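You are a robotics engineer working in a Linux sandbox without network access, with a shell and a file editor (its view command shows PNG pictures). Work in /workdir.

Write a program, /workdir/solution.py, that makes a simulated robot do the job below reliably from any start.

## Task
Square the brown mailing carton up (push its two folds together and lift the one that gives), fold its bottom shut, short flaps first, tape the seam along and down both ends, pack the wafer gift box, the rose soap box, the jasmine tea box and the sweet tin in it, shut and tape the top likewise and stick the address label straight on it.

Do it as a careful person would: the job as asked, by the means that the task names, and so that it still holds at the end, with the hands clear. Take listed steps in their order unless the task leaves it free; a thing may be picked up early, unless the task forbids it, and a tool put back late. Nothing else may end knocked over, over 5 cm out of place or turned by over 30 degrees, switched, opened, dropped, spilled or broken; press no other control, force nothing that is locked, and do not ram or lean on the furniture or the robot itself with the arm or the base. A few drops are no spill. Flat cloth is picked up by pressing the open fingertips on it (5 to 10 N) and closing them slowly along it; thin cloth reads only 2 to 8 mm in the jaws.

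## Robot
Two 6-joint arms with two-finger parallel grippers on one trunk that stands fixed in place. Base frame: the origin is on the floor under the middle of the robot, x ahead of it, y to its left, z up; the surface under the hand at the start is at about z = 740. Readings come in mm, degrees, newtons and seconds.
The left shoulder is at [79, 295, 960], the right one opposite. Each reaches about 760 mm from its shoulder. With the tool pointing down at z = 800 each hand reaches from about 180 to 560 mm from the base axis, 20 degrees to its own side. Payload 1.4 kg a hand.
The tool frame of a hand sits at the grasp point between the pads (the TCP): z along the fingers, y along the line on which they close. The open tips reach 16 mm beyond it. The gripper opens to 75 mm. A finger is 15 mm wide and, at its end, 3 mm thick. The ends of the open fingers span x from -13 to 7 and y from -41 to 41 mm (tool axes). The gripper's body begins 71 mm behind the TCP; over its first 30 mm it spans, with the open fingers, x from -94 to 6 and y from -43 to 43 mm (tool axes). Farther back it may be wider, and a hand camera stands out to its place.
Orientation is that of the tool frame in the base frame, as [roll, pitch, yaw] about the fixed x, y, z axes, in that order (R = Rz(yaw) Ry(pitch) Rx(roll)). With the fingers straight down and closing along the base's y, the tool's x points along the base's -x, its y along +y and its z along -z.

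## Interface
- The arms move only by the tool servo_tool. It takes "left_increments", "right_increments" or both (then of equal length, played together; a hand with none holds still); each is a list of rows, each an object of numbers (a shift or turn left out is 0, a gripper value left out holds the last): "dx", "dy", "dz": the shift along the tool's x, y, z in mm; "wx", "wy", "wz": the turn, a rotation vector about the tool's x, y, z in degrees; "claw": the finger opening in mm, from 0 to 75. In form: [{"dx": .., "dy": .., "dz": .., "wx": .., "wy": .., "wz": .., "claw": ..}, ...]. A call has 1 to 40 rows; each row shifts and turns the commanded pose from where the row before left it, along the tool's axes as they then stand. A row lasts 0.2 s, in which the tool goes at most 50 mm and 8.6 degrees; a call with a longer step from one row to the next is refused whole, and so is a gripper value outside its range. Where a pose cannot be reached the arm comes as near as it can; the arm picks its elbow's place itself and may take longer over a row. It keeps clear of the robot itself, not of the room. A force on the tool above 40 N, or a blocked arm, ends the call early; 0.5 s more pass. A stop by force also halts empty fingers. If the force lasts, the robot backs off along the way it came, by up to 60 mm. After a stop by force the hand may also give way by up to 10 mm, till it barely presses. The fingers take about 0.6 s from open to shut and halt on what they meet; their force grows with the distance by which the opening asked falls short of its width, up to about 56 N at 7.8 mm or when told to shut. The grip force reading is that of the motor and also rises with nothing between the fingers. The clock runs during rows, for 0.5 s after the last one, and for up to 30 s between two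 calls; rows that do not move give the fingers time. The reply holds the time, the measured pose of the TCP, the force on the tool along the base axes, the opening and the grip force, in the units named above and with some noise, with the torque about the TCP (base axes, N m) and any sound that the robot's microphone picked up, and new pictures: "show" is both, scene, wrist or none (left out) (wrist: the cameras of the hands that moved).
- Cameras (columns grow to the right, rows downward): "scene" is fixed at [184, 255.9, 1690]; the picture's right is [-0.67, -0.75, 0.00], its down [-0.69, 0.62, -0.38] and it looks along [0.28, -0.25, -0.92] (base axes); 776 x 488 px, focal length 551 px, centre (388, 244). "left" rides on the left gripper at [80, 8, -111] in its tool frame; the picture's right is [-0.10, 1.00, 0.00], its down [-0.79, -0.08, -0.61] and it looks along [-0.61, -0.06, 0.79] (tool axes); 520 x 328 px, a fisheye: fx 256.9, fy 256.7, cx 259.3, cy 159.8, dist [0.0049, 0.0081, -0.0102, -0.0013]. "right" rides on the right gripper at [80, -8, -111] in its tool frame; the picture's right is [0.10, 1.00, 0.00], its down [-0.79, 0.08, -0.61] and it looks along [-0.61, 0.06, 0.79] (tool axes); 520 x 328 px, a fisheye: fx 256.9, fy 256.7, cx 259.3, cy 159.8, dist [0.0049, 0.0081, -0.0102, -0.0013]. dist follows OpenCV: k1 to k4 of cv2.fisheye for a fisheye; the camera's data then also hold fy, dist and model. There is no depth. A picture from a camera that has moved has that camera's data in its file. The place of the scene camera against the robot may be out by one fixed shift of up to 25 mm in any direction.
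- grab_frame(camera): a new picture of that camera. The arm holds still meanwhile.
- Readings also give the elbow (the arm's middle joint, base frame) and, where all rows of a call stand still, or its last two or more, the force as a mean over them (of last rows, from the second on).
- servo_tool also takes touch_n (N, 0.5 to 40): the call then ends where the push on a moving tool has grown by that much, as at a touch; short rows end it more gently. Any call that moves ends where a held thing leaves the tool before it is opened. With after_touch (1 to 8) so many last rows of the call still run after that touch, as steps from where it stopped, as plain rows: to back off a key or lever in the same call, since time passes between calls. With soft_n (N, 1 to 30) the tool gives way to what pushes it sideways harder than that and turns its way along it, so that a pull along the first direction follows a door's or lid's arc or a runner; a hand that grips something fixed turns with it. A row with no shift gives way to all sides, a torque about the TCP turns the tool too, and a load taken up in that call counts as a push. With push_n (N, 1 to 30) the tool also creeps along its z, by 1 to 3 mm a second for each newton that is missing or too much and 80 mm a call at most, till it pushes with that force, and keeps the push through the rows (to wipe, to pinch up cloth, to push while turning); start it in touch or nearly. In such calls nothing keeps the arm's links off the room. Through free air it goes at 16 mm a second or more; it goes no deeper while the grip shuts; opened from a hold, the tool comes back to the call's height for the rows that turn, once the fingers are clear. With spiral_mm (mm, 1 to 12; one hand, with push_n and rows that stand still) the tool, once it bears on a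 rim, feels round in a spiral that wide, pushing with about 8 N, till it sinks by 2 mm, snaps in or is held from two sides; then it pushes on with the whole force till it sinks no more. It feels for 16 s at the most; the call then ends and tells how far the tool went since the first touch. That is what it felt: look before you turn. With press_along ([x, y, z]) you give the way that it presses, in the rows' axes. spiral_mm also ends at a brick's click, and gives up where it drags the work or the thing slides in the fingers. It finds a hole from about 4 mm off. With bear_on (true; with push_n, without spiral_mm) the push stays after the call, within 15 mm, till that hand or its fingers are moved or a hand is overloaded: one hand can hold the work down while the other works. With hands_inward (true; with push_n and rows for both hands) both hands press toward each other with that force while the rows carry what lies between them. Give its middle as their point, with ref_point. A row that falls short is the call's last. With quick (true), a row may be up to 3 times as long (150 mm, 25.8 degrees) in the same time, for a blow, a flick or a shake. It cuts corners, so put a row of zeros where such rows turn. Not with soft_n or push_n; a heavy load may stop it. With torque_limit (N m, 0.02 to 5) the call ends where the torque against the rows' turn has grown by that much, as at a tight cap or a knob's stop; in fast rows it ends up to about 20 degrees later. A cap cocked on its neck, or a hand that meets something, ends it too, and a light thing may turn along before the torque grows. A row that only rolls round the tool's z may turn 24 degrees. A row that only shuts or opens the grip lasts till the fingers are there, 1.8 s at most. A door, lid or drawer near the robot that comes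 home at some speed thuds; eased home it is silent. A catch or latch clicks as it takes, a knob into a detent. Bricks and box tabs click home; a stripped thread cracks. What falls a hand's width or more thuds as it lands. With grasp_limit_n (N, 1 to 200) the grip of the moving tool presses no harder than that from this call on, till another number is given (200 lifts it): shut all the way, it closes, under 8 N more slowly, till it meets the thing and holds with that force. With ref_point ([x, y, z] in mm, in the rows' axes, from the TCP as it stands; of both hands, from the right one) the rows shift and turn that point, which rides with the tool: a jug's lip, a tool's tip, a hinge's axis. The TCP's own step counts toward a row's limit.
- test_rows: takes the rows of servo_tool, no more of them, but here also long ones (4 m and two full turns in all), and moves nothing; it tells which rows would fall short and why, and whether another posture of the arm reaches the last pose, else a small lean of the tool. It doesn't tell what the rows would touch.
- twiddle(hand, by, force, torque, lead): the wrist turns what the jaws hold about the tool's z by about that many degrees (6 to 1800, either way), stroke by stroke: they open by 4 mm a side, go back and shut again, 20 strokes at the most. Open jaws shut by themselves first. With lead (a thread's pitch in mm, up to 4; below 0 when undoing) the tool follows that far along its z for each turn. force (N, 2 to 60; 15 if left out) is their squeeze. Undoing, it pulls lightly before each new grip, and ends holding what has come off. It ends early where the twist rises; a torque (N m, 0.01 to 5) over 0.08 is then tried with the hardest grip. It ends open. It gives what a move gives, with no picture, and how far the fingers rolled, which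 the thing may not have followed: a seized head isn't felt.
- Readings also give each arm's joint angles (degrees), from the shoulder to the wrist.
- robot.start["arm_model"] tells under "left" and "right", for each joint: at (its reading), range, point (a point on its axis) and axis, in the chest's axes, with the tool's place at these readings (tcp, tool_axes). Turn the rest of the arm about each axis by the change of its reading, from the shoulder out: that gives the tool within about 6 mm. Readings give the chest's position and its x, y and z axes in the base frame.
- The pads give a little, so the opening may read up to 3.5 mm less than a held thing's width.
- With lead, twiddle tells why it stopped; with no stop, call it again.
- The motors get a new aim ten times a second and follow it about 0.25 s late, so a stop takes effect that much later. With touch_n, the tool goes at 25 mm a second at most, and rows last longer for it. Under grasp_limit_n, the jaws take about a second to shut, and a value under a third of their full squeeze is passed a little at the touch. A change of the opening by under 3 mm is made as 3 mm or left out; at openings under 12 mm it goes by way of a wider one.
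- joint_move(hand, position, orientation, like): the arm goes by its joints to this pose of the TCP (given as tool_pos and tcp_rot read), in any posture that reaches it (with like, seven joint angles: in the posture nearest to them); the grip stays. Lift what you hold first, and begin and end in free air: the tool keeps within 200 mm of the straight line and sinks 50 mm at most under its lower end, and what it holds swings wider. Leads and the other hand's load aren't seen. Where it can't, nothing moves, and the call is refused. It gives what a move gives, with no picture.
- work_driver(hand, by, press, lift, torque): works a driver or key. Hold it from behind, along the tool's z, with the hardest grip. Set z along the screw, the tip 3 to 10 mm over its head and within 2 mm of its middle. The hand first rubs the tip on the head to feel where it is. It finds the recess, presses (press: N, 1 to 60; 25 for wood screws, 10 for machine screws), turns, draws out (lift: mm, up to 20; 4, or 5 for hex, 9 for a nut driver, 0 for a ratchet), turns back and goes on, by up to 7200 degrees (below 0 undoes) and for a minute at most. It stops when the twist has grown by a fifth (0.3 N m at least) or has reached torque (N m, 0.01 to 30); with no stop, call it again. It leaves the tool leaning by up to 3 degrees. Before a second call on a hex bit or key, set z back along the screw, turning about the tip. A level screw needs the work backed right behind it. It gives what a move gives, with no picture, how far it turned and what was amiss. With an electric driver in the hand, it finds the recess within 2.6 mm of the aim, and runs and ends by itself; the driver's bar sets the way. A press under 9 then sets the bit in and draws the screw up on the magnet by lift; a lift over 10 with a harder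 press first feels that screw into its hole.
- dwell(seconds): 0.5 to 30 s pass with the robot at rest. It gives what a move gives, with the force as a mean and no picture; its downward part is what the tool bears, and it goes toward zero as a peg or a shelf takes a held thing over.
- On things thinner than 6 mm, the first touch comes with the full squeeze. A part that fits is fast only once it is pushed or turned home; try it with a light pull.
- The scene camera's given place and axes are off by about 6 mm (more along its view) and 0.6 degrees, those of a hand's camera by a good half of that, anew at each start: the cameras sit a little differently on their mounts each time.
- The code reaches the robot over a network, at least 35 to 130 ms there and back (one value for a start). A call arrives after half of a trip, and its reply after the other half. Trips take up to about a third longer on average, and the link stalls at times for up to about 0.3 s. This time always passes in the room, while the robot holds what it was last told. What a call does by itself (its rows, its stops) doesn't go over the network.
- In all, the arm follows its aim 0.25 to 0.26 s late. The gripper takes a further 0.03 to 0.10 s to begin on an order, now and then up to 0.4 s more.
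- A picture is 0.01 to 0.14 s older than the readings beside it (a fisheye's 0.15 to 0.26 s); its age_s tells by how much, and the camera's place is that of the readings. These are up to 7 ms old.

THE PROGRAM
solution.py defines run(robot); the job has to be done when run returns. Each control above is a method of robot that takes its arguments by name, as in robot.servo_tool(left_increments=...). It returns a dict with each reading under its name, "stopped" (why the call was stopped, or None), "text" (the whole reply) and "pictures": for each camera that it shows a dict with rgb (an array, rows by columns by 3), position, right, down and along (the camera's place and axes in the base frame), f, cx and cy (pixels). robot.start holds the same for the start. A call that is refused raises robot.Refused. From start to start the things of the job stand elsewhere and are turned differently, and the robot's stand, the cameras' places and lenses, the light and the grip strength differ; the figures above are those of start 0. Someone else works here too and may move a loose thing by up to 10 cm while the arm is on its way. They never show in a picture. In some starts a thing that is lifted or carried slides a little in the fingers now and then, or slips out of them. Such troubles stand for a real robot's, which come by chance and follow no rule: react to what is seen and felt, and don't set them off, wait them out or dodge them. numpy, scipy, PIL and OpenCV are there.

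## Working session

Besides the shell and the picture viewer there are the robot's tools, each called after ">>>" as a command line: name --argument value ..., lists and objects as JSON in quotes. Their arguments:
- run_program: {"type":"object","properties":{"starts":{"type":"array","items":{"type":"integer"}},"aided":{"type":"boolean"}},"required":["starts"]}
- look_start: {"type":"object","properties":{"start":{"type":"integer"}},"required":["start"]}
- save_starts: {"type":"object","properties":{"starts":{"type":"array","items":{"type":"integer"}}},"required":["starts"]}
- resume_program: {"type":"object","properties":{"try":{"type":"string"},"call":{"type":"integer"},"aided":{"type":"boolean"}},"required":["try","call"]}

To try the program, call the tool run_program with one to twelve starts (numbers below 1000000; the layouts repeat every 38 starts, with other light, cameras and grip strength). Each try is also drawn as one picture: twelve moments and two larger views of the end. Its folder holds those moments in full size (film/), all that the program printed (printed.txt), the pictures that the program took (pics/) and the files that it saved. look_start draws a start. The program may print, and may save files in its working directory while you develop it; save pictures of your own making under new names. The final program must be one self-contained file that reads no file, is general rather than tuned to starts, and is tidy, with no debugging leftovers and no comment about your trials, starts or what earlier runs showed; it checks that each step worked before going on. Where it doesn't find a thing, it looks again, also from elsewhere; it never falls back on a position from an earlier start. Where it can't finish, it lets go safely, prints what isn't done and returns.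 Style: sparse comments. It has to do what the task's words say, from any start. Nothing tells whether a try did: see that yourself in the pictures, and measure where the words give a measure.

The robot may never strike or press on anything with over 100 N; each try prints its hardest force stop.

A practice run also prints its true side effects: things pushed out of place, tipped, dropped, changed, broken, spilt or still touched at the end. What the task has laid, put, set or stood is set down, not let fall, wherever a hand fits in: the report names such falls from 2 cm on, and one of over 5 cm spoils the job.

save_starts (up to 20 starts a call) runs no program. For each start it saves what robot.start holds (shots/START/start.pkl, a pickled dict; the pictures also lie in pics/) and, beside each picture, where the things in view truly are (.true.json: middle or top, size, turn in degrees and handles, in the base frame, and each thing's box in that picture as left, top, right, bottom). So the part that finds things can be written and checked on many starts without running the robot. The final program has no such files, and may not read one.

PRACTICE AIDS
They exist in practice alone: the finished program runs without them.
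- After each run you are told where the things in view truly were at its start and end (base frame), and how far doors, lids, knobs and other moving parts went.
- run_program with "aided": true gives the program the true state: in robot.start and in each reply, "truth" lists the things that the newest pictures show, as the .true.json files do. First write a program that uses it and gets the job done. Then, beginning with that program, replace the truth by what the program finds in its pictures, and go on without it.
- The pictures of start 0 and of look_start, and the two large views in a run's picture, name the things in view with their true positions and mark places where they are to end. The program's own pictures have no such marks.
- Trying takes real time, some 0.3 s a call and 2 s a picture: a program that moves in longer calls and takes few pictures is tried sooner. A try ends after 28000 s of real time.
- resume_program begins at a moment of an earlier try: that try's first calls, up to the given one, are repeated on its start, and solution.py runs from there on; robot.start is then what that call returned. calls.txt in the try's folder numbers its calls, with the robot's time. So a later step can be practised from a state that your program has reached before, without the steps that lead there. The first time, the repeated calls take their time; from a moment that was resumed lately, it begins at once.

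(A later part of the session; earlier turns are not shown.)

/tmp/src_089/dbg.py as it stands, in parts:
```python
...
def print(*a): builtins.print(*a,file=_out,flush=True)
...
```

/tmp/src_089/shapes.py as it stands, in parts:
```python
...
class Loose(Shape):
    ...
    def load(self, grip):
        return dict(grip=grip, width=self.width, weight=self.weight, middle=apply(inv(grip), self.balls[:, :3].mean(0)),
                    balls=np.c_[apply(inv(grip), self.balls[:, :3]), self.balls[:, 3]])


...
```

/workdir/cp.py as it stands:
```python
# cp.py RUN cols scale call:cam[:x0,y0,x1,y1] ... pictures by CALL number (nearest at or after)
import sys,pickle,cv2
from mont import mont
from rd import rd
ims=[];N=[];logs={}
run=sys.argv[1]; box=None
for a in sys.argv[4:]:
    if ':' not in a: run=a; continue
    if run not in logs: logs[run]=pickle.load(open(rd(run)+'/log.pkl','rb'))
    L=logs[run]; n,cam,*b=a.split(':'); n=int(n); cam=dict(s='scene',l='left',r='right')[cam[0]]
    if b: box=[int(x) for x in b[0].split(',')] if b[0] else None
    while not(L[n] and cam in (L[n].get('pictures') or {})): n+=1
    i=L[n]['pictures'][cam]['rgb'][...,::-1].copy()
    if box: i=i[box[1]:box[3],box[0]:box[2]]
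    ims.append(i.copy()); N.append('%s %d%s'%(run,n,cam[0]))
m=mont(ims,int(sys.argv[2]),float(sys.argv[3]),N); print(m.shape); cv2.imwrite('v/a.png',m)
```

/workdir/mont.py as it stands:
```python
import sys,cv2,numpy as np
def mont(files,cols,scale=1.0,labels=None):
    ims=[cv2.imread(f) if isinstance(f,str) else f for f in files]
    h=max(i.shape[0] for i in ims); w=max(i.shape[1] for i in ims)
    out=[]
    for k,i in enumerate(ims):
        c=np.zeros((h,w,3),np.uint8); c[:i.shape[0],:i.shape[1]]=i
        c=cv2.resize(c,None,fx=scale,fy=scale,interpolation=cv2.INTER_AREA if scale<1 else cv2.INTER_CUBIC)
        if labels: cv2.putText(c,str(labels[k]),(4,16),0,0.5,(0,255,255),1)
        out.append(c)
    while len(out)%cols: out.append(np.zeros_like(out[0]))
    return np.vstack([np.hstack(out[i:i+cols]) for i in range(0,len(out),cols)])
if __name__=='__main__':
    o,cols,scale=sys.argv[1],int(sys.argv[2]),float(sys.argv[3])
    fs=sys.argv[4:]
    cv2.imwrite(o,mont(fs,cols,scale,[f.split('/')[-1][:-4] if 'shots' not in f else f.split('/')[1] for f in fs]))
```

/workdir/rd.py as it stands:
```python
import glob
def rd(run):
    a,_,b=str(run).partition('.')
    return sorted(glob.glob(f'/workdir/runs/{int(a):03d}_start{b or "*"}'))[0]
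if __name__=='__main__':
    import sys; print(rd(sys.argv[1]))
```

```bash
cd /workdir && cat src/job.py && cat s.sh o.sh tr.sh && sh o.sh 089.155 220 | head -120
```

```text
# ---------------------------------------------------------------- the job

class Job(Labeller):
    """Each step looks first, and gives True once nothing is left for it to do."""

    def make_room(self):
        def cost(T):
            later = self.gun_cost(T) if name == "gun" else self.good_cost(name, T)
            return worry(self.out_of_way(name, T), 0) + np.minimum(later, 0.6)

        for name in LIES.keys() - self.eyes.places.keys():
            self.look(name)
        self.find_spot()
        self.find_flat_spot()
        for name in LIES:
            if self.eyes.shapes[name].tipped is not None or self.out_of_way(name, self.eyes.places[name]) < -2:
                self.bring(name, cost)
        self.slide_flat()
        return True

    def change_sides(self):
        return self.turn(heading(self.packing_spot()) + 180)

    def clear_off(self):
        self.park(*HANDS)
        return True

    def steps(self):
        packing = [("packing the " + name, self.pack, name) for name in GOODS]
        return [("finding the things", self.survey), ("making room", self.make_room),
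                ("squaring the carton up", self.square_up), ("standing it on end", self.stand_up, "bottom"),
                ("shutting and taping its bottom", self.seal, "bottom"),
                ("turning it over", self.tip_over), ("standing it on its bottom", self.stand_up, "top"),
                *packing[:2], ("turning it round", self.change_sides), *packing[2:],
                ("shutting and taping its top", self.seal, "top"), ("sticking the label on", self.label),
                ("putting the tape gun back", self.return_gun), ("taking the hands away", self.clear_off)]

    def finish(self, what, step, *args):
        for _ in range(14):
            try:
                if step(*args):
                    return True
            except Exception as trouble:
                print("While %s: %s." % (what, trouble))
                self.let_go()
        return False


def run(robot):
    job = Job(robot)
    steps = job.steps()
    while steps and job.finish(*steps[0]):
        del steps[0]
    if steps:
        job.let_go()
        print("Not done: %s." % ", ".join(step[0] for step in steps))
# s.sh RUN.START from to [width]
sh /workdir/o.sh $1 ${4:-150} | awk -v a=$2 -v b=$3 '/^#[0-9]/{n=substr($1,2)+0} n>=a&&n<=b' | sed 's/ \(rose\|wafer\|jasmine\|sweet\) [a-z]* *\[[^;]*;\?//g'
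cat $(python3 /workdir/rd.py $1)/out.txt | grep -v "TEXT \['taken'\]" | sed 's/<module>.//; s/np.float64//g' | cut -c1-${2:-190}
for d in runs/$1_start*; do echo "## $d: $(grep -c '^=== .* done' $d/out.txt) steps, $(grep '^=== end' $d/out.txt)"; grep -E "TROUBLE|Error|Traceback" $d/out.txt | cut -c1-${2:-170}; done
    T bbf=0 btf=0 bw=178 fbf=0 ftf=0 lbf=0 ltf=0 lw=2 c inside [ 270 -129  818] -137.0 ;
#1 steps/survey l t 2.4 [270 151 951] e [0 1 1] F [-1.8  1.4 -1.1] op 75.0
#1 steps/survey r t 2.4 [ 269 -150  952] e [-1  0  2] F [-0.  -0.7  0.1] op 75.0
    T bbf=0 btf=0 bw=178 fbf=0 ftf=0 lbf=0 ltf=0 lw=2 wafer gi [483  93 757] -33.0 0; c inside [ 270 -129  818] -137.0 ; rose soa [ 651 -125  755] -125.0 0; jasmine  [475 -54 759] 59.0 0; sweet ti [ 542 -131  757] 173.0 
#2 steps/survey l t 5.2 [400 309 987] e [ 0 -1  2] F [-2.8 -0.3 -1.8] op 75.0
#2 steps/survey r t 5.2 [ 351 -129  966] e [1 1 1] F [1.9 0.8 0.7] op 75.0
    T bbf=0 btf=0 bw=178 fbf=0 ftf=0 lbf=0 ltf=0 lw=2 wafer gi [483  93 757] -33.0 0; c inside [ 270 -129  818] -137.0 ; rose soa [ 651 -125  755] -125.0 0; jasmine  [475 -54 759] 59.0 0; sweet ti [ 542 -131  757] 173.0 
#3 steps/survey l t 9.1 [352 131 966] e [2 1 1] F [ 2.5 -0.2  0.5] op 75.0
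#3 steps/survey r t 9.1 [ 401 -308  986] e [1 2 1] F [0.4 0.1 0.1] op 75.0
    T btf=0 bw=178 fbf=0 ftf=0 lbf=0 ltf=0 lw=2 wafer gi [483  93 757] -33.0 0; c inside [ 270 -129  818] -137.0 ; rose soa [ 651 -125  755] -125.0 0; jasmine  [475 -54 759] 59.0 0; sweet ti [ 542 -131  757] 173.0 0;
#4 steps/survey l t 12.1 [301 419 981] e [ 1 -1  1] F [-1.7 -1.7 -1.3] op 75.0
#4 steps/survey r t 12.1 [ 299 -420  981] e [-1  0  1] F [-1.6  1.7 -1.1] op 75.0
    T bbf=0 btf=0 bw=178 ftf=0 ltf=0 lw=2 wafer gi [483  93 757] -33.0 0; c inside [ 270 -129  818] -137.0 ; rose soa [ 651 -125  755] -125.0 0; jasmine  [475 -54 759] 59.0 0; sweet ti [ 542 -131  757] 173.0 0;
    T bbf=0 btf=0 bw=178 ftf=0 ltf=0 lw=2 wafer gi [483  93 757] -33.0 0; c inside [ 270 -129  818] -137.0 ; rose soa [ 651 -125  755] -125.0 0; jasmine  [475 -54 759] 59.0 0; sweet ti [ 542 -131  757] 173.0 0;
   flat carton [(39, 0.71, 29, 0), (25, 0.56, 17, 0)] [ 288 -166] -51 []
   flat carton [(600, 0.85, 266, 0)] [ 303 -160] -48 []
   feeder [(326, 0.56, 190, 0), (129, 0.24, 154, 0), (112, 0.22, 196, 0)] [312 123] -28 []
   leaflet [(625, 0.8, 228, 0)] [ 571 -415] -26 []
   gun [(31, 0.27, 14, 0), (29, 0.23, 12, 0), (22, 0.15, 14, 0)] [ 55 180] 5 []
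   wafer gift box [(281, 0.65, 327, 0), (280, 0.65, 327, 0), (280, 0.65, 327, 0)] [485  90] -32 []
   rose soap box [(234, 0.8, 241, 0)] [ 655 -127] 54 []
   jasmine tea box [(298, 0.74, 333, 0)] [480 -53] 59 []
   sweet tin [(141, 0.75, 280, 0)] [ 547 -131] 0 []
survey share 0.8927968486212718
   gun [(17, 0.24, 18, 0), (15, 0.12, 22, 0), (11, 0.08, 31, 0)] [122  28] 48 []
#6 park/travel l t 31.0 [296 419 977] e [-4 -1 -3] F [0.4 0.6 0.3] op 75.0
    T bbf=0 btf=0 bw=178 ftf=0 ltf=0 lw=2 wafer gi [483  93 757] -33.0 0; c inside [ 270 -129  818] -137.0 ; rose soa [ 651 -125  755] -125.0 0; jasmine  [475 -54 759] 59.0 0; sweet ti [ 542 -131  757] 173.0 0;
    T bbf=0 btf=0 bw=178 ftf=0 ltf=0 lw=2 wafer gi [483  93 757] -33.0 0; c inside [ 270 -129  818] -137.0 ; rose soa [ 651 -125  755] -125.0 0; jasmine  [475 -54 759] 59.0 0; sweet ti [ 542 -131  757] 173.0 0;
    T bbf=0 btf=0 bw=178 ftf=0 ltf=0 lw=2 wafer gi [483  93 757] -33.0 0; c inside [ 270 -129  818] -137.0 ; rose soa [ 651 -125  755] -125.0 0; jasmine  [475 -54 759] 59.0 0; sweet ti [ 542 -131  757] 173.0 0;
   gun [(18, 0.28, 21, 0), (18, 0.25, 20, 0), (17, 0.15, 22, 0)] [117  40] 43 []
   gun [(18, 0.28, 21, 0), (18, 0.25, 20, 0), (17, 0.15, 22, 0)] [117  40] 43 []
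#10 park/travel l t 34.3 [416 399 981] e [-4 -1 -4] F [ 1.  -0.4 -0.5] op 75.0
#11 park/travel r t 36.2 [ 418 -405  984] e [-2 -5 -1] F [-0.7  0.2 -0.9] op 75.0
    T bbf=0 btf=0 bw=178 ftf=0 ltf=0 lw=2 wafer gi [483  93 757] -33.0 0; c inside [ 270 -129  818] -137.0 ; rose soa [ 651 -125  755] -125.0 0; jasmine  [475 -54 759] 59.0 0; sweet ti [ 542 -131  757] 173.0 0;
    T bbf=0 btf=0 bw=178 ftf=0 ltf=0 lw=2 wafer gi [483  93 757] -33.0 0; c inside [ 270 -129  818] -137.0 ; rose soa [ 651 -125  755] -125.0 0; jasmine  [475 -54 759] 59.0 0; sweet ti [ 542 -131  757] 173.0 0;
    T bbf=0 btf=0 bw=178 ftf=0 ltf=0 lw=2 wafer gi [483  93 757] -33.0 0; c inside [ 270 -129  818] -137.0 ; rose soa [ 651 -125  755] -125.0 0; jasmine  [475 -54 759] 59.0 0; sweet ti [ 542 -131  757] 173.0 0;
   gun [(32, 0.07, 6, 0), (30, 0.07, 6, 0), (8, 0.07, 14, 0)] [517 -86] 86 []
   gun [(32, 0.07, 6, 0), (30, 0.07, 6, 0), (8, 0.07, 14, 0)] [517 -86] 86 []
#15 park/travel l t 40.0 [217 520 984] e [-3  0 -1] F [1.  0.4 0.4] op 75.0
#16 park/travel r t 42.5 [ 221 -526  985] e [ 1 -6  0] F [ 0.7 -0.4  0.2] op 75.0
    T bbf=0 btf=0 bw=178 ftf=0 ltf=0 wafer gi [483  93 757] -33.0 0; rose soa [ 651 -125  755] -125.0 0; jasmine  [475 -54 759] 59.0 0; sweet ti [ 542 -131  757] 173.0 0;
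    T bbf=0 btf=0 bw=178 ftf=0 ltf=0 wafer gi [483  93 757] -33.0 0; c inside [ 270 -129  818] -137.0 ; rose soa [ 651 -125  755] -125.0 0; jasmine  [475 -54 759] 59.0 0; sweet ti [ 542 -131  757] 173.0 0;
    T bbf=0 btf=0 bw=178 ftf=0 ltf=0 rtf=0 wafer gi [483  93 757] -33.0 0; c inside [ 270 -129  818] -137.0 ; rose soa [ 651 -125  755] -125.0 0; jasmine  [475 -54 759] 59.0 0; sweet ti [ 542 -131  757] 173.0 0;
   gun [(17, 0.42, 18, 0), (11, 0.1, 17, 0), (7, 0.06, 9, 0)] [110  60] 34 []
   gun [(17, 0.42, 18, 0), (11, 0.1, 17, 0), (7, 0.06, 9, 0)] [110  60] 34 []
#20 park/travel l t 46.0 [254 381 981] e [-6  1 -4] F [ 0.8  1.3 -0.1] op 75.0
#21 park/travel r t 48.3 [ 260 -385  986] e [ 0 -5  1] F [ 1.9 -0.2  0.6] op 75.0
    T bbf=0 btf=0 bw=178 ftf=0 ltf=0 rtf=0 wafer gi [483  93 757] -33.0 0; c inside [ 270 -129  818] -137.0 ; rose soa [ 651 -125  755] -125.0 0; jasmine  [475 -54 759] 59.0 0; sweet ti [ 542 -131  757] 173.0 0;
    T bbf=0 btf=0 bw=178 ftf=0 ltf=0 rtf=0 wafer gi [483  93 757] -33.0 0; c inside [ 270 -129  818] -137.0 ; rose soa [ 651 -125  755] -125.0 0; jasmine  [475 -54 759] 59.0 0; sweet ti [ 542 -131  757] 173.0 0;
    T bbf=0 btf=0 bw=178 ftf=0 ltf=0 rtf=0 wafer gi [483  93 757] -33.0 0; c inside [ 270 -129  818] -137.0 ; rose soa [ 651 -125  755] -125.0 0; jasmine  [475 -54 759] 59.0 0; sweet ti [ 542 -131  757] 173.0 0;
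   gun [(22, 0.39, 22, 0), (21, 0.32, 19, 0), (21, 0.27, 22, 0)] [125  34] 51 []
   gun [(22, 0.39, 22, 0), (21, 0.32, 19, 0), (21, 0.27, 22, 0)] [125  34] 51 []
=== TROUBLE in survey: the gun is not to be seen [look] at call 24 (no readings)
#25 let_go/let_go r t 50.5 [ 260 -386  986] e [ 0 -4  1] F [ 0.7 -0.1 -0.1] op 75.0
#26 let_go/let_go l t 51.3 [254 382 981] e [-6  0 -3] F [0.2 0.3 0.4] op 75.0
#27 park/travel l t 53.9 [294 418 978] e [-6 -2 -2] F [-2.4 -0.4 -0.6] op 75.0
#28 park/travel r t 56.6 [ 300 -423  979] e [ 0 -3 -1] F [-1.2  0.8  0.2] op 75.0
=== 0 survey [] round at call 30
#31 steps/survey l t 60.7 [268 148 949] e [-2 -2 -1] F [-1.8  1.  -1.4] op 75.0
#31 steps/survey r t 60.7 [ 268 -149  951] e [-2  1  1] F [-2.  -0.8 -0.9] op 75.0
    T bbf=0 btf=0 bw=178 fbf=0 ftf=0 lbf=0 ltf=0 lw=2 wafer gi [483  93 757] -33.0 0; c inside [ 270 -129  818] -137.0 ; rose soa [ 651 -125  755] -125.0 0; jasmine  [475 -54 759] 59.0 0; sweet ti [ 542 -131  757] 173.0 
#32 steps/survey l t 63.5 [396 310 983] e [-4  0 -2] F [-2.1  0.2 -1.3] op 75.0
#32 steps/survey r t 63.5 [ 350 -130  966] e [0 0 1] F [ 0.1  0.4 -0.2] op 75.0
    T bbf=0 btf=0 bw=178 fbf=0 ftf=0 lbf=0 ltf=0 lw=2 wafer gi [483  93 757] -33.0 0; c inside [ 270 -129  818] -137.0 ; rose soa [ 651 -125  755] -125.0 0; jasmine  [475 -54 759] 59.0 0; sweet ti [ 542 -131  757] 173.0 
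#33 steps/survey l t 67.4 [351 130 962] e [ 1  0 -3] F [ 1.7 -0.2  0.8] op 75.0
#33 steps/survey r t 67.4 [ 401 -310  983] e [ 1  0 -2] F [1.3 0.3 0.2] op 75.0
    T btf=0 bw=178 fbf=0 ftf=0 lbf=0 ltf=0 lw=2 wafer gi [483  93 757] -33.0 0; c inside [ 270 -129  818] -137.0 ; rose soa [ 651 -125  755] -125.0 0; jasmine  [475 -54 759] 59.0 0; sweet ti [ 542 -131  757] 173.0 0;
#34 steps/survey l t 70.5 [295 417 977] e [-5 -3 -3] F [-1.6 -1.4 -1.3] op 75.0
#34 steps/survey r t 70.5 [ 300 -423  979] e [ 0 -3 -1] F [-1.3  1.4 -1.1] op 75.0
    T bbf=0 btf=0 bw=178 ftf=0 ltf=0 lw=2 wafer gi [483  93 757] -33.0 0; c inside [ 270 -129  818] -137.0 ; rose soa [ 651 -125  755] -125.0 0; jasmine  [475 -54 759] 59.0 0; sweet ti [ 542 -131  757] 173.0 0;
    T bbf=0 btf=0 bw=178 ftf=0 ltf=0 lw=2 wafer gi [483  93 757] -33.0 0; c inside [ 270 -129  818] -137.0 ; rose soa [ 651 -125  755] -125.0 0; jasmine  [475 -54 759] 59.0 0; sweet ti [ 542 -131  757] 173.0 0;
   flat carton [(32, 0.71, 17, 0)] [ 310 -143] -49 []
   flat carton [(618, 0.83, 267, 0)] [ 302 -160] -48 []
   feeder [(342, 0.6, 185, 0), (207, 0.38, 133, 0), (102, 0.2, 188, 0)] [314 124] -28 []
   leaflet [(614, 0.78, 215, 0)] [ 571 -415] -26 []
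   gun [(19, 0.2, 18, 0), (19, 0.15, 17, 0), (38, 0.09, 13, 0)] [107  16] 80 []
   wafer gift box [(317, 0.73, 326, 0)] [486  92] -32 []
   rose soap box [(220, 0.81, 226, 0)] [ 657 -126] 54 []
   jasmine tea box [(334, 0.87, 339, 0)] [480 -53] 59 []
   sweet tin [(161, 0.84, 282, 0)] [ 546 -131] 0 []
survey share 0.89850488786659
   gun [(26, 0.3, 18, 0), (18, 0.34, 19, 0), (20, 0.22, 31, 0)] [154 -10] 67 []
   gun [(26, 0.3, 18, 0), (18, 0.34, 19, 0), (20, 0.22, 31, 0)] [154 -10] 67 []
   gun [(26, 0.3, 18, 0), (18, 0.34, 19, 0), (20, 0.22, 31, 0)] [154 -10] 67 []
#36 park/travel l t 89.5 [415 400 981] e [-5  0 -4] F [-0.6  0.3  0.2] op 75.0
#37 park/travel r t 91.4 [ 420 -404  985] e [ 0 -4  0] F [-1.5  0.4 -1.7] op 75.0
    T bbf=0 btf=0 bw=178 ftf=0 ltf=0 lw=2 wafer gi [483  93 757] -33.0 0; c inside [ 270 -129  818] -137.0 ; rose soa [ 651 -125  755] -125.0 0; jasmine  [475 -54 759] 59.0 0; sweet ti [ 542 -131  757] 173.0 0;
    T bbf=0 btf=0 bw=178 ftf=0 ltf=0 lw=2 wafer gi [483  93 757] -33.0 0; c inside [ 270 -129  818] -137.0 ; rose soa [ 651 -125  755] -125.0 0; jasmine  [475 -54 759] 59.0 0; sweet ti [ 542 -131  757] 173.0 0;
    T bbf=0 btf=0 bw=178 ftf=0 ltf=0 lw=2 wafer gi [483  93 757] -33.0 0; c inside [ 270 -129  818] -137.0 ; rose soa [ 651 -125  755] -125.0 0; jasmine  [475 -54 759] 59.0 0; sweet ti [ 542 -131  757] 173.0 0;
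   gun [(18, 0.1, 11, 0), (7, 0.08, 12, 0), (6, 0.07, 13, 0)] [505 -96] 102 []
   gun [(18, 0.1, 11, 0), (7, 0.08, 12, 0), (6, 0.07, 13, 0)] [505 -96] 102 []
#41 park/travel l t 95.0 [216 521 983] e [-4  1 -2] F [1.  0.6 0.4] op 75.0
#42 park/travel r t 97.5 [ 225 -527  986] e [ 5 -7  1] F [ 0.3 -0.1 -0.2] op 75.0
    T bbf=0 btf=0 bw=178 ftf=0 ltf=0 wafer gi [483  93 757] -33.0 0; rose soa [ 651 -125  755] -125.0 0; jasmine  [475 -54 759] 59.0 0; sweet ti [ 542 -131  757] 173.0 0;
    T bbf=0 btf=0 bw=178 ftf=0 ltf=0 wafer gi [483  93 757] -33.0 0; c inside [ 270 -129  818] -137.0 ; rose soa [ 651 -125  755] -125.0 0; jasmine  [475 -54 759] 59.0 0; sweet ti [ 542 -131  757] 173.0 0;
    T bbf=0 btf=0 bw=178 ftf=0 ltf=0 rtf=0 wafer gi [483  93 757] -33.0 0; c inside [ 270 -129  818] -137.0 ; rose soa [ 651 -125  755] -125.0 0; jasmine  [475 -54 759] 59.0 0; sweet ti [ 542 -131  757] 173.0 0;
   gun [(18, 0.45, 19, 0), (18, 0.42, 22, 0), (11, 0.11, 18, 0)] [110  53] 36 []
=== 0 survey [] done at call 45 (no readings)
   wafer gift box [(55, 0.83, 61, 0)] [480  83] -31 []
   shift wafer gift box left  cost 0.7 [480  83] -31 -> [485 175] -31 z [ 0.2  0.  -1. ]
#46 park/travel r t 101.7 [ 301 -424  979] e [ 1 -4 -1] F [ 1.5 -0.7  0.6] op 75.0
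#47 hover/travel l t 105.4 [470  83 843] e [-6 -3 -1] F [-2.7  0.5  0.2] op 75.0
    T btf=0 bw=178 fbf=0 ftf=0 lbf=0 lw=2 rtf=0 wafer gi [483  93 757] -33.0 0; c inside [ 270 -129  818] -137.0 ; rose soa [ 651 -125  755] -125.0 0; jasmine  [475 -54 759] 59.0 0; sweet ti [ 542 -131  757] 173.0 0;
    T btf=0 bw=178 fbf=0 ftf=0 lbf=0 lw=2 rtf=0 wafer gi [483  93 757] -33.0 0; c inside [ 270 -129  818] -137.0 ; rose soa [ 651 -125  755] -125.0 0; jasmine  [475 -54 759] 59.0 0; sweet ti [ 542 -131  757] 173.0 0;
   wafer gift box [(72, 0.67, 83, 0), (72, 0.67, 83, 0), (78, 0.64, 77, 0)] [489  94] -33 []
#50 bring/pick l t 106.9 [482  93 818] e [-3 -4  1] F [ 0.8 -1.   0.5] op 75.0
#51 pick/settle l t 108.3 [482  93 777] e [-3 -4  3] F [-0.9 -0.4 -0.1] op 75.0
#52 pick/settle l t 109.3 [480  93 771] e [-3 -4  1] F [0.8 0.3 0.5] op 75.0
#53 pick/grip l t 111.5 [479  93 770] e [-4 -4  0] F [ 0.5 -0.4  0.2] op 49.2
#54 bring/pick l t 113.5 [480  94 828] e [-5 -3 -7] F [-0.5 -0.7 -1.2] op 48.9
#55 put/travel l t 114.7 [477 175 831] e [-4 -3 -4] F [ 4.2 -2.3 -2.6] op 48.9
#56 put/settle l t 116.1 [478 175 790] e [-3 -3  2] F [ 0.  -0.4 -0.2] op 48.9
#57 put/settle l t 117.2 [476 174 787] e [-2 -3  2] F [-0.3  0.2 -0.4] op 48.9
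#58 bring/put l t 118.4 [474 175 769] e [-5 -2  0] F [0.5 0.2 0. ] op 48.9
#59 put/grip l t 119.4 [474 175 769] e [-5 -3  0] F [-0.8  0.6  0.2] op 75.0
#60 bring/put l t 120.7 [475 176 838] e [-5 -2 -6] F [-0.7 -0.9 -1.5] op 75.0
    T bbf=0 btf=0 bw=178 ftf=0 lbf=0 ltf=0 rtf=0 wafer gi [478 176 757] -31.0 0; c inside [ 270 -129  818] -137.0 ; rose soa [ 651 -125  755] -125.0 0; jasmine  [475 -54 759] 59.0 0;
    T btf=0 bw=178 ftf=0 lbf=0 ltf=0 rtf=0 wafer gi [478 176 757] -31.0 0; c inside [ 270 -129  818] -137.0 ; rose soa [ 651 -125  755] -125.0 0; jasmine  [475 -54 759] 59.0 0; sweet ti [ 542 -131  757] 173.0 0;
    T btf=0 bw=178 ftf=0 lbf=0 ltf=0 rtf=0 wafer gi [478 176 757] -31.0 0; c inside [ 270 -129  818] -137.0 ; rose soa [ 651 -125  755] -125.0 0; jasmine  [475 -54 759] 59.0 0; sweet ti [ 542 -131  757] 173.0 0;
   wafer gift box [(126, 0.7, 131, 0)] [484 176] -31 []
```

```bash
cd /workdir && python3 cp.py 89.155 3 0.8 5:scene 4:right 3:right 9:right 14:right 19:right 24:right 45:right 2>&1 | tail -3; ls runs/089_start155/pics | head -50; head -30 src/bench.py; cat src/eyes.py
```

```text
(1170, 1863, 3)
000_left.json
000_left.png
000_right.json
000_right.png
000_scene.json
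000_scene.png
001_left.json
001_left.png
001_right.json
001_right.png
002_left.json
002_left.png
002_right.json
002_right.png
004_left.json
004_left.png
004_right.json
004_right.png
005_left.json
005_left.png
005_right.json
005_right.png
007_scene.json
007_scene.png
010_scene.json
010_scene.png
011_left.json
011_left.png
012_right.json
012_right.png
016_scene.json
016_scene.png
017_left.json
017_left.png
018_right.json
018_right.png
022_scene.json
022_scene.png
023_left.json
023_left.png
024_right.json
024_right.png
028_scene.json
028_scene.png
029_left.json
029_left.png
030_right.json
030_right.png
038_left.json
038_left.png


# ---------------------------------------------------------------- finding, picking and placing

def stance(hand, x, y, z, yaw, lean, roll):
    return pose((x, y * SIDE[hand], z), down(yaw * SIDE[hand], lean, roll * SIDE[hand]))


AHEAD, INWARD, OUTWARD = (270, 150, 950, -10, 0, 0), (400, 310, 985, -75, 12, 15), (350, 130, 965, 35, 0, -25)
PARKED = (300, 420, 980, 0, 5, -20)
BESIDE = ((380, 420, 978, 5, 9, -22), (400, 470, 985, 20, 10, -25))
ASIDE = (220, 520, 985, -20, 10, 10)
ELSEWHERE = (PARKED, (420, 400, 985, 30, 15, -25), ASIDE, (260, 380, 985, -60, 30, 0))


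def near(A, B, distance, angle):
    return np.all(np.less(apart(A, B), (distance, angle)))


class Bench:
    """Knows where the things on the table are, and moves them about."""

    def __init__(self, robot):
        self.robot, self.room = robot, Room()
        self.arms = Arms(robot, self.room)
        self.eyes = Eyes(robot, self.arms)
        self.spot = None
        self.reserved, self.homes, self.failed = [], {}, []

    def note(self, name, T, *shapes):


# ---------------------------------------------------------------- seeing

class Eyes:
    """Finds the things in the pictures, and learns from them how the cameras and the arms are truly set."""

    def __init__(self, robot, arms):
        self.robot, self.arms = robot, arms
        self.gain = dict.fromkeys(("scene", *HANDS), np.ones(3))
        self.reset()

    def reset(self):
        self.arms.flaws = dict.fromkeys(HANDS, FLAWLESS)
        self.askew = dict.fromkeys(("scene", *HANDS), pose())
        self.places, self.shapes, self.doubts = {}, dict(SHAPES), {}
        self.table = vec((-100, -900), (1100, -900), (1100, 900), (-100, 900))

    def view(self, camera, reading=None):
        reading = reading or self.arms.reading
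        if camera not in reading["pictures"]:
            reading["pictures"][camera] = self.robot.grab_frame(camera=camera)["pictures"][camera]
        view = View(reading["pictures"][camera], self.gain[camera])
        view.camera = camera
        if camera in HANDS:
            view.motors = solve(camera, read_pose(reading, camera))[0]
            view.given = inv(read_pose(reading, camera)) @ view.given
        view.T = self.camera_pose(view)
        view.hide_part(BEAM)
        for hand in HANDS:
            T, half = self.arms.at(hand, reading), reading[hand + "_opening"] / 2
            if hand != camera:
                view.hide_balls(*arm_balls(hand, solve(hand, T)[0], hand_balls(hand, 2 * half)))
                continue
            finger = [*product((-16, 5), (half, half + 8), (17,)), *product((-90, 0), (half, half + 30), (-45, -72))]
            hulls = finger, finger * vec(1, -1, 1), list(product((-94, 0), (-47, 0, 47), (-63, -150)))
            view.clear *= 1 - view.silhouette(apply(T, corners) for corners in hulls)
        return view

    def camera_pose(self, view):
        holder = self.arms.truly(view.camera, view.motors) if view.camera in HANDS else pose()
        return holder @ view.given @ self.askew[view.camera]

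    def others(self, name):
        return [(part, T @ P) for other, T in self.places.items() if other != name for shape in [self.shapes[other]]
                for part, P in zip(shape.parts, shape.arrange(shape.angles))]

    def refine(self, name, shape, views, guess):
        def frame(x):
            return guess @ pose((x[0], x[1], 0), rz(x[2]))

        x, count, share = fit(views, shape.parts, lambda x: frame(x) @ shape.arrange(x[3:]), (0, 0, 0, *shape.angles),
                              (30, 30, np.ptp(shape.yaws) / 8, *shape.leeway), others=self.others(name))
        colour = self.colour_score(shape, views, frame(x)[None])[0]
        share *= np.clip(min(count / 24, colour / 15), 0, 1)
        if name in LIES and "carton" in self.places:
            corners = apply(inv(self.places["carton"]) @ frame(x), shape.corners)
            share *= (np.abs(corners[:, :2]) > (HALF_W - 8, HALF_L - 8)).any(1).all()
        merit = float(share) ** 2 * count * shape.odds
        if name == "carton":
            merit *= self.card_covered(views, shape.parts, frame(x) @ shape.arrange(x[3:])) ** 8
        return dict(T=frame(x), shape=shape, angles=x[3:], count=count, colour=colour, share=share, merit=merit)

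    def card_covered(self, views, parts, poses):
        """By how many the brown pixels outnumber the others where these parts would show."""
        hulls = [apply(T, part.corners) for part, T in zip(parts, poses)]
        brown = [(2 * np.maximum(v.likeness("card"), v.likeness("tape")) - 1) * v.clear * v.silhouette(hulls) for v in views]
        return max(sum(float(b.sum()) for b in brown), 1)

    def carton_moved(self):
        """Whether the carton's outline fits the scene clearly better somewhere else."""
        shape, view, ways = self.shapes["carton"], self.view("scene"), rz(np.arange(0, 360, 45))[:, :, 0]
        poses = self.places["carton"] @ shape.arrange(shape.angles)
        here, *elsewhere = (self.card_covered([view], shape.parts, shifted(poses, step)) for step in (0 * UP, *25 * ways, *70 * ways))
        print('   moved?', int(max(elsewhere) - here))
        return max(elsewhere) > here + 900

    def colour_score(self, shape, views, poses, thinning=1):
        return sum(view.evidence(colour, apply(poses, points[::thinning])).sum(1) for view in views for colour, points in shape.probes)

    def candidates(self, name, shape, views, guess=None):
        """The poses at which the thing's colours fit the pictures best."""
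        near, spread = (placed(550, 0, 0), 720) if guess is None else (guess, 140)
        step = max(7, np.ptp(shape.outline, axis=0).min() / 12)
        colour, points = shape.probes[0]
        middle = points.mean(0) * (1, 1, 0)
        grid = np.mgrid[-spread:spread:step, -spread:spread:step, 0:1].reshape(3, -1).T + apply(near, middle)
        grid = grid[self.on_table(grid[:, None]) > -60]
        if name in GOODS and "gun" in self.places:
            gun = self.shapes["gun"].balls
            grid = grid[(norm((grid[:, None] - apply(self.places["gun"], gun[:, :3]))[..., :2]) > gun[:, 3] + 8).all(1)]
        ring = rz(vec(0, 90, 180, 270)) @ vec(1.6 * step, 0, points[:, 2].mean())
        score = sum(view.evidence(colour, grid[:, None] + ring).sum(1) for view in views)
        yaws = np.arange(*shape.yaws, min(12, 3000 / np.ptp(shape.outline, axis=0).max())) + heading(near) * (name in ("carton", *GOODS))
        poses = (pose(grid[np.argsort(-score)[:shape.doubt], None], rz(yaws)) @ pose(-middle)).reshape(-1, 4, 4)
        for thinning, keep in ((5, 1500), (1, 400)):
            poses = poses[np.argsort(-self.colour_score(shape, views, poses, thinning))[:keep]]
        picked = []
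        for T in poses:
            if len(picked) < 6 and all(np.any(np.greater(apart(T, P), (3 * step, 30))) for P in picked):
                picked.append(T)
        return picked

    def locate(self, name, views, guess=None):
        """Tries the guess first, then its surroundings; with no guess, the whole table. Of shapes in doubt, the best wins."""
        shapes = self.doubts.get(name) or [self.shapes[name]]
        if name != "carton" and "carton" in self.places:
            for view in views:
                carton = view.silhouette([apply(self.places["carton"], self.shapes["carton"].corners)])
                view.clear *= 1 - cv2.erode(carton * view.likeness("tape"), np.ones((3, 3)))
        tries = [] if guess is None else [self.refine(name, shape, views, guess) for shape in shapes]
        if not any(t["share"] > 0.7 for t in tries):
            for shape in shapes:
                for T in self.candidates(name, shape, views, guess):
                    tries.append(self.refine(name, shape, views, T))
                    if tries[-1]["share"] > 0.7:
                        break
        found = max(tries, key=lambda t: t["merit"])
        print('  ',name,[(t['count'],round(float(t['share']),2),int(t['colour']),shapes.index(t['shape'])) for t in sorted(tries,key=lambda t:-t["merit"])[:3]],np.int_(found['T'][:2,3]),int(heading(found['T'])),np.int_(found['angles']))
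        if found["share"] < 0.42:
            return None
        self.places[name], self.shapes[name], self.doubts[name] = found["T"], found["shape"], None
        self.shapes[name].angles = found["angles"]
        return found

    def learn_mounts(self, readings):
        parts, poses = finger_shape()
        for hand in HANDS:
            views = [View(r["pictures"][hand]) for r in readings]
            given = inv(read_pose(readings[0], hand)) @ views[0].T
            for view in views:
                view.T = given
            x = fit(views, parts, lambda x: poses, (0, 0, 0), (4, 4, 4), cameras=lambda x: [given @ pose(x)] * len(views))[0]
            self.askew[hand] = pose(x)

    def learn_colours(self, views, F):
        """Balances each camera so that the flat carton has the same brown in all of them."""
        points = apply(F, list(product(range(-100, 101, 20), range(-230, 81, 20), [10])))
        for camera in self.gain:
            seen = np.vstack([sample(v.rgb, v.project(points))[v.evidence("card", points) > 0.3]
                              for v in views if v.camera == camera])
            if len(seen) > 10:
                gain = self.gain[camera] * vec(0.72, 0.564, 0.396) / np.median(seen, 0)
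                self.gain[camera] = np.clip(gain / gain.mean(), 0.78, 1.25) * np.clip(gain.mean(), 0.8, 2)

    def learn_flaws(self, views, reaches):
        """Fits the joints' zero errors, the cameras' errors and the things' places to all the views at once.
        The tool is known to be read well where it stood at the start."""
        names, askew, places = list(self.places), dict(self.askew), dict(self.places)
        flaws = self.arms.flaws
        home = {h: solve(h, read_pose(self.robot.start, h))[0] for h in HANDS}

        def cameras(x):
            self.askew["scene"] = pose(x[:3], turned(x[3:6]))
            for hand, v in zip(HANDS, x[6:36].reshape(2, 15)):
                self.askew[hand] = pose(askew[hand][:3, 3], turned(v[:3]))
                flaws[hand] = pose((0, 0, 0), turned(v[3:6])), v[9:]
                miss = (self.arms.truly(hand, home[hand]) - chain(hand, home[hand])[0])[:3, 3]
                flaws[hand] = shifted(flaws[hand][0], v[6:9] - miss), v[9:]
            return [self.camera_pose(view) for view in views]

        def place(x):
            for name, v in zip(names, x[36:].reshape(-1, 3)):
                self.places[name] = places[name] @ pose((v[0], v[1], 0), rz(v[2]))
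            return np.vstack([self.places[n] @ self.shapes[n].arrange(self.shapes[n].angles) for n in names])

        usual = [0, 0, 0, 0, -0.7, 0, 2, 0, 1, 0, 0.5, 0, 0, 0, 0]
        leeway = [0.5, 0.5, 0.5, 0.5, 1, 0.1, 5, 5, 5, 0.5, 1.3, 1.3, 6, 1.3, 7]
        x, _, share = fit(views, [p for n in names for p in self.shapes[n].parts], place,
                          [0] * 6 + usual * 2 + [0, 0, 0] * len(names),
                          [20] * 3 + [1] * 3 + leeway * 2 + [60, 60, 10] * len(names), reaches, cameras)
        cameras(x)
        place(x)
        return share

    def learn_table(self, views):
        grid = np.moveaxis(np.mgrid[0:1100:5, -800:800:5, TABLE:TABLE + 1][..., 0], 0, -1)
        votes = sum(view.evidence("table", grid) for view in views)
        patches, _ = ndimage.label(ndimage.binary_opening(votes > 0.5, iterations=3))
        sizes = np.bincount(patches.ravel())
        green = grid[(patches > 0) & (sizes[patches] > 0.1 * sizes[1:].max())]
        covered = apply(self.places["flat carton"], list(product((-110, 110), (-240, 90), [0])))
        self.table = cv2.convexHull(np.float32(np.vstack([green, covered])[:, :2]))[:, 0]

    def on_table(self, points):
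        """How far within the table's edge the outermost of the points lies."""
        inward = unit(np.roll(self.table, -1, 0) - self.table)[:, ::-1] * (-1, 1)
        return (points[..., :2] @ inward.T - (self.table * inward).sum(1)).min((-1, -2))
```

```bash
cd /workdir && python3 cp.py 89.155 3 0.62 5:scene 4:right 3:right 14:right 19:right 24:right 2>&1 | tail -3; sh o.sh 089.155 200 | grep -nE "gun|TROUBLE|=== " | grep -v "^.*    T " | tail -42 | cut -c1-170
```

```text
(606, 1443, 3)
236:=== TROUBLE in stand_up: the carton is not where it was [confirm] at call 143 (no readings)
242:=== 3 stand_up ['bottom'] round at call 149
257:=== 3 stand_up ['bottom'] round at call 160
263:=== 3 stand_up ['bottom'] done at call 164 (no readings)
270:=== TROUBLE in seal: the carton is not where it was [fold_short/confirm] at call 167 (no readings)
279:=== 4 seal ['bottom'] round at call 175
304:=== 4 seal ['bottom'] round at call 188
311:   gun [(19, 0.36, 22, 0), (22, 0.27, 30, 0), (18, 0.29, 22, 0)] [111  57] 38 []
335:   gun [(20, 0.43, 19, 0), (19, 0.39, 19, 0), (20, 0.2, 34, 0)] [112  51] 38 []
336:   shift gun left  cost inf [112  51] 38 -> [ 135 -315] 98 z [ 0.  0. -1.]
337:=== TROUBLE in seal: no room or reach to move the gun [bring] at call 204 (no readings)
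340:=== 4 seal ['bottom'] round at call 208
345:   gun [(18, 0.31, 19, 0), (16, 0.23, 20, 0), (13, 0.11, 29, 0)] [112  49] 38 []
352:   gun [(18, 0.31, 19, 0), (16, 0.23, 20, 0), (14, 0.12, 30, 0)] [112  49] 38 []
353:   gun [(18, 0.31, 19, 0), (16, 0.23, 20, 0), (14, 0.12, 30, 0)] [112  49] 38 []
354:   gun [(19, 0.22, 19, 0), (22, 0.17, 19, 0), (14, 0.11, 32, 0)] [134  13] 56 []
360:   gun [(11, 0.12, 14, 0), (9, 0.11, 14, 0), (8, 0.11, 13, 0)] [144  55] 74 []
361:   gun [(17, 0.15, 13, 0), (14, 0.14, 10, 0), (8, 0.08, 13, 0)] [ 235 -384] 72 []
367:   gun [(18, 0.5, 18, 0), (18, 0.48, 18, 0), (17, 0.46, 19, 0)] [112  48] 38 []
368:   shift gun left  cost inf [112  48] 38 -> [ 135 -315] 98 z [ 0.  0. -1.]
369:=== TROUBLE in seal: no room or reach to move the gun [bring] at call 221 (no readings)
374:=== 4 seal ['bottom'] round at call 227
379:   gun [(20, 0.37, 21, 0), (19, 0.31, 24, 0), (13, 0.08, 32, 0)] [114  45] 41 []
386:   gun [(20, 0.35, 21, 0), (18, 0.31, 20, 0), (16, 0.11, 33, 0)] [117  38] 44 []
387:   gun [(20, 0.35, 21, 0), (18, 0.31, 20, 0), (16, 0.11, 33, 0)] [117  38] 44 []
388:   gun [(19, 0.28, 23, 0), (16, 0.17, 24, 0), (16, 0.08, 18, 0)] [119  35] 46 []
394:   gun [(9, 0.17, 12, 0), (10, 0.1, 15, 0), (7, 0.08, 10, 0)] [137  22] 87 []
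395:   gun [(19, 0.19, 15, 0), (10, 0.06, 8, 0), (8, 0.06, 7, 0)] [ 235 -373] 73 []
401:   gun [(17, 0.5, 19, 0), (18, 0.47, 17, 0), (18, 0.41, 22, 0)] [129  11] 53 []
402:   shift gun left  cost inf [129  11] 53 -> [ 135 -315] 98 z [ 0.  0. -1.]
403:=== TROUBLE in seal: no room or reach to move the gun [bring] at call 240 (no readings)
408:=== 4 seal ['bottom'] round at call 246
413:   gun [(17, 0.19, 23, 0), (16, 0.18, 20, 0), (19, 0.11, 21, 0)] [126  23] 51 []
420:   gun [(18, 0.21, 24, 0), (16, 0.18, 20, 0), (19, 0.11, 21, 0)] [126  23] 51 []
421:   gun [(18, 0.21, 24, 0), (16, 0.18, 20, 0), (19, 0.11, 21, 0)] [126  23] 51 []
422:   gun [(17, 0.16, 22, 0), (17, 0.1, 17, 0), (14, 0.08, 31, 0)] [143   0] 62 []
428:   gun [(11, 0.12, 15, 0), (8, 0.13, 13, 0), (8, 0.13, 14, 0)] [152  62] 76 []
429:   gun [(16, 0.13, 14, 0), (9, 0.11, 8, 0), (10, 0.1, 15, 0)] [ 235 -384] 72 []
435:   gun [(18, 0.44, 17, 0), (17, 0.43, 19, 0), (16, 0.4, 19, 0)] [108  62] 33 []
436:   shift gun left  cost inf [108  62] 33 -> [ 135 -315] 93 z [ 0.  0. -1.]
437:=== TROUBLE in seal: no room or reach to move the gun [bring] at call 259 (no readings)
438:=== end at call 259 (no readings)
```

View /workdir/v/a.png

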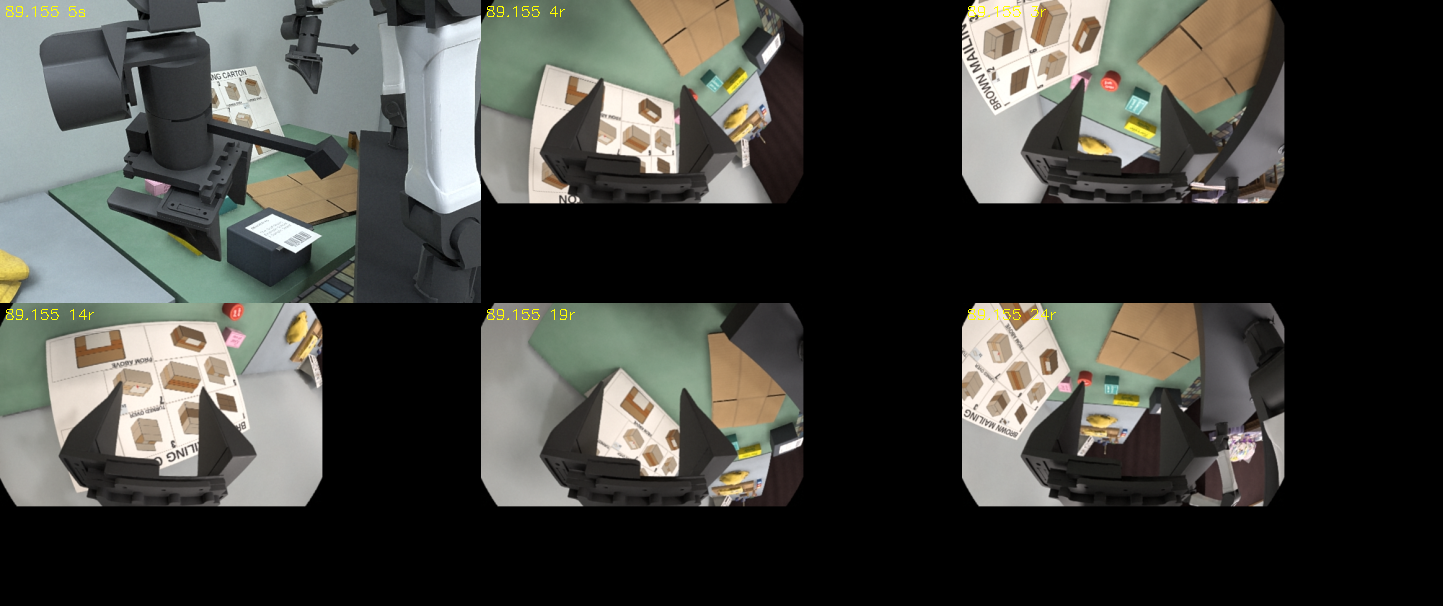

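```bash
cd /workdir && cat > /tmp/cams.py <<'E'
import json,glob,numpy as np,re
rows={}
for f in glob.glob('shots/*/pics/*scene.json')+glob.glob('runs/*/pics/000_scene.json'):
    if 'true' in f: continue
    m=re.search(r'shots/(\d+)|start(\d+)',f)
    s=int(m.group(1) or m.group(2))
    d=json.load(open(f))
    rows[s]=(np.int_(d['position']),np.round(d['along'],2),int(d['f']))
by={}
for s in sorted(rows): by.setdefault(s%38,[]).append(s)
for l in sorted(by):
    print(l,' | '.join('%d %s f%d'%(s,rows[s][0],rows[s][2]) for s in by[l]))
E
python3 - < /tmp/cams.py
```

```text
0 0 [ 184  255 1690] f550 | 38 [ 261  117 1728] f517 | 114 [ 216  118 1720] f518 | 152 [ 187  169 1772] f543
1 1 [  -9   -1 2042] f670 | 39 [ 152 -116 1729] f544 | 115 [ 263  -77 1755] f456 | 153 [ 166  -86 1734] f542
2 2 [ 104   12 1699] f533 | 40 [ 252   69 1732] f500 | 116 [ 139  -15 1708] f524 | 154 [  54    9 1680] f546
3 3 [ 339  594 1548] f670 | 41 [ 399  486 1442] f617 | 117 [ 233  935 1371] f670 | 155 [ 168  782 1194] f670
4 4 [ 159  213 1733] f624 | 42 [ 100  303 2056] f670 | 118 [ 245 -189 1785] f517 | 156 [ 295  -26 1819] f531
5 5 [ 160  -94 1733] f608 | 43 [ 157   94 1684] f550 | 119 [ 234 -180 1735] f436 | 157 [ 284    0 1771] f503
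6 6 [ 200  -72 1807] f474 | 44 [ 339  278 1738] f649 | 120 [ 211  272 2003] f670 | 158 [ 148 -198 2083] f670
7 7 [ 234  183 1853] f581 | 121 [  82  -67 2179] f670 | 159 [ 157  297 2103] f670
8 8 [ 193 -239 1763] f670 | 46 [ 131  108 2101] f670 | 122 [ 170 -298 1743] f670 | 160 [ 144  -74 1771] f518
9 9 [ 313   72 1716] f517 | 47 [ 229  -28 1718] f542 | 123 [ 118  137 1717] f560 | 161 [ 176   97 1743] f562
10 10 [ 335  292 1685] f554 | 124 [ 217  158 1695] f567 | 162 [ 287  124 1715] f510
11 11 [ 264 -271 1740] f580 | 125 [ 299 -224 1760] f588 | 163 [ 168 -372 2063] f670
12 12 [ 336  182 1805] f615 | 126 [ 267  195 1784] f644 | 164 [ 312  233 1791] f621
13 13 [ 190  255 1709] f536 | 127 [  58  -98 1712] f574 | 165 [ 235  -47 1765] f493
14 14 [ 277  197 1721] f588 | 128 [ 260  164 1722] f568 | 166 [ 325   52 1737] f520
15 15 [ 391  292 1674] f540 | 129 [ 285  167 1832] f535 | 167 [  107 -1050  1841] f670
16 16 [ 167   75 1698] f540 | 130 [ 287  -75 1723] f492 | 168 [ 124  214 1735] f546
17 17 [ 402   53 1749] f397 | 131 [ 319 -164 1695] f507 | 169 [ 346  325 1756] f658
18 18 [ 160 -110 1828] f582 | 132 [ 377  384 1746] f629 | 170 [ 351  223 1731] f568
19 19 [ 262  306 1693] f584 | 57 [ 300  172 1818] f589 | 133 [ 337  101 1753] f581 | 171 [ 237 -615 1439] f528
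20 20 [ 296  147 1792] f571 | 134 [  18  -15 2126] f670 | 172 [  86  161 2039] f670
21 21 [ 300  139 1860] f592 | 135 [ 349  183 1762] f509 | 173 [ 227  206 1733] f563
22 22 [ 241   32 1779] f517 | 136 [ 259   26 1745] f504 | 174 [ 255 -208 1784] f645
23 23 [ 195 -233 1735] f625 | 137 [ 154 -117 1758] f582 | 175 [ 162  203 2069] f670
24 24 [  38  197 2114] f670 | 100 [  80  136 1765] f581 | 138 [ 160  -34 1844] f571 | 176 [ -26  -51 2153] f670
25 25 [ 437  232 1758] f607 | 101 [ 418  247 1754] f600 | 139 [ 291   41 1696] f536 | 177 [ 298  119 1780] f598
26 26 [ 218   54 1828] f451 | 102 [  -7  283 2029] f670 | 140 [  45   54 2142] f670 | 178 [  96  259 1730] f670
27 27 [ 179  119 1727] f625 | 103 [ -42 -993 2118] f670 | 141 [ 114 -301 1775] f627 | 179 [ -23  160 2027] f670
28 28 [ 105  157 2110] f670 | 104 [ 234  120 1812] f553 | 142 [ 202  304 1779] f623 | 180 [ 300  355 1751] f605
29 29 [ 279  240 1788] f609 | 105 [ 197  132 1708] f574 | 143 [ 362  206 1729] f587 | 181 [ 197  179 2112] f670
30 30 [ 279  293 1740] f625 | 106 [ 155  402 2013] f670 | 144 [ 223   86 1738] f607 | 182 [ 155  463 1664] f670
31 31 [  38  294 2036] f670 | 107 [ 230  382 1694] f574 | 145 [ 240 -120 1780] f416 | 183 [ 232  267 1726] f596
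32 32 [ 176  -12 1807] f563 | 108 [ 159 -225 1811] f670 | 146 [  95  -95 2147] f670 | 184 [ 150  522 1655] f464
33 33 [ 292 -101 1888] f619 | 109 [ 188 -225 1814] f670 | 147 [ 205  130 1843] f403 | 185 [ 293   58 1768] f575
34 34 [ 232 -168 1802] f426 | 110 [ 258  231 1746] f542 | 148 [ 245  335 1716] f569 | 186 [ 252  308 1726] f599
35 35 [  30  189 2016] f670 | 111 [  83   83 1720] f607 | 149 [ 306  157 1728] f536 | 187 [ 175  146 1752] f574
36 36 [ 107  649 1301] f670 | 112 [ 290  274 1672] f583 | 150 [ 288  172 1701] f581 | 188 [ 325  108 1717] f522
37 37 [ 121  140 1702] f555 | 113 [ 190   32 1723] f521 | 151 [ 239   27 1731] f496 | 189 [ 119 -230 1698] f574
```

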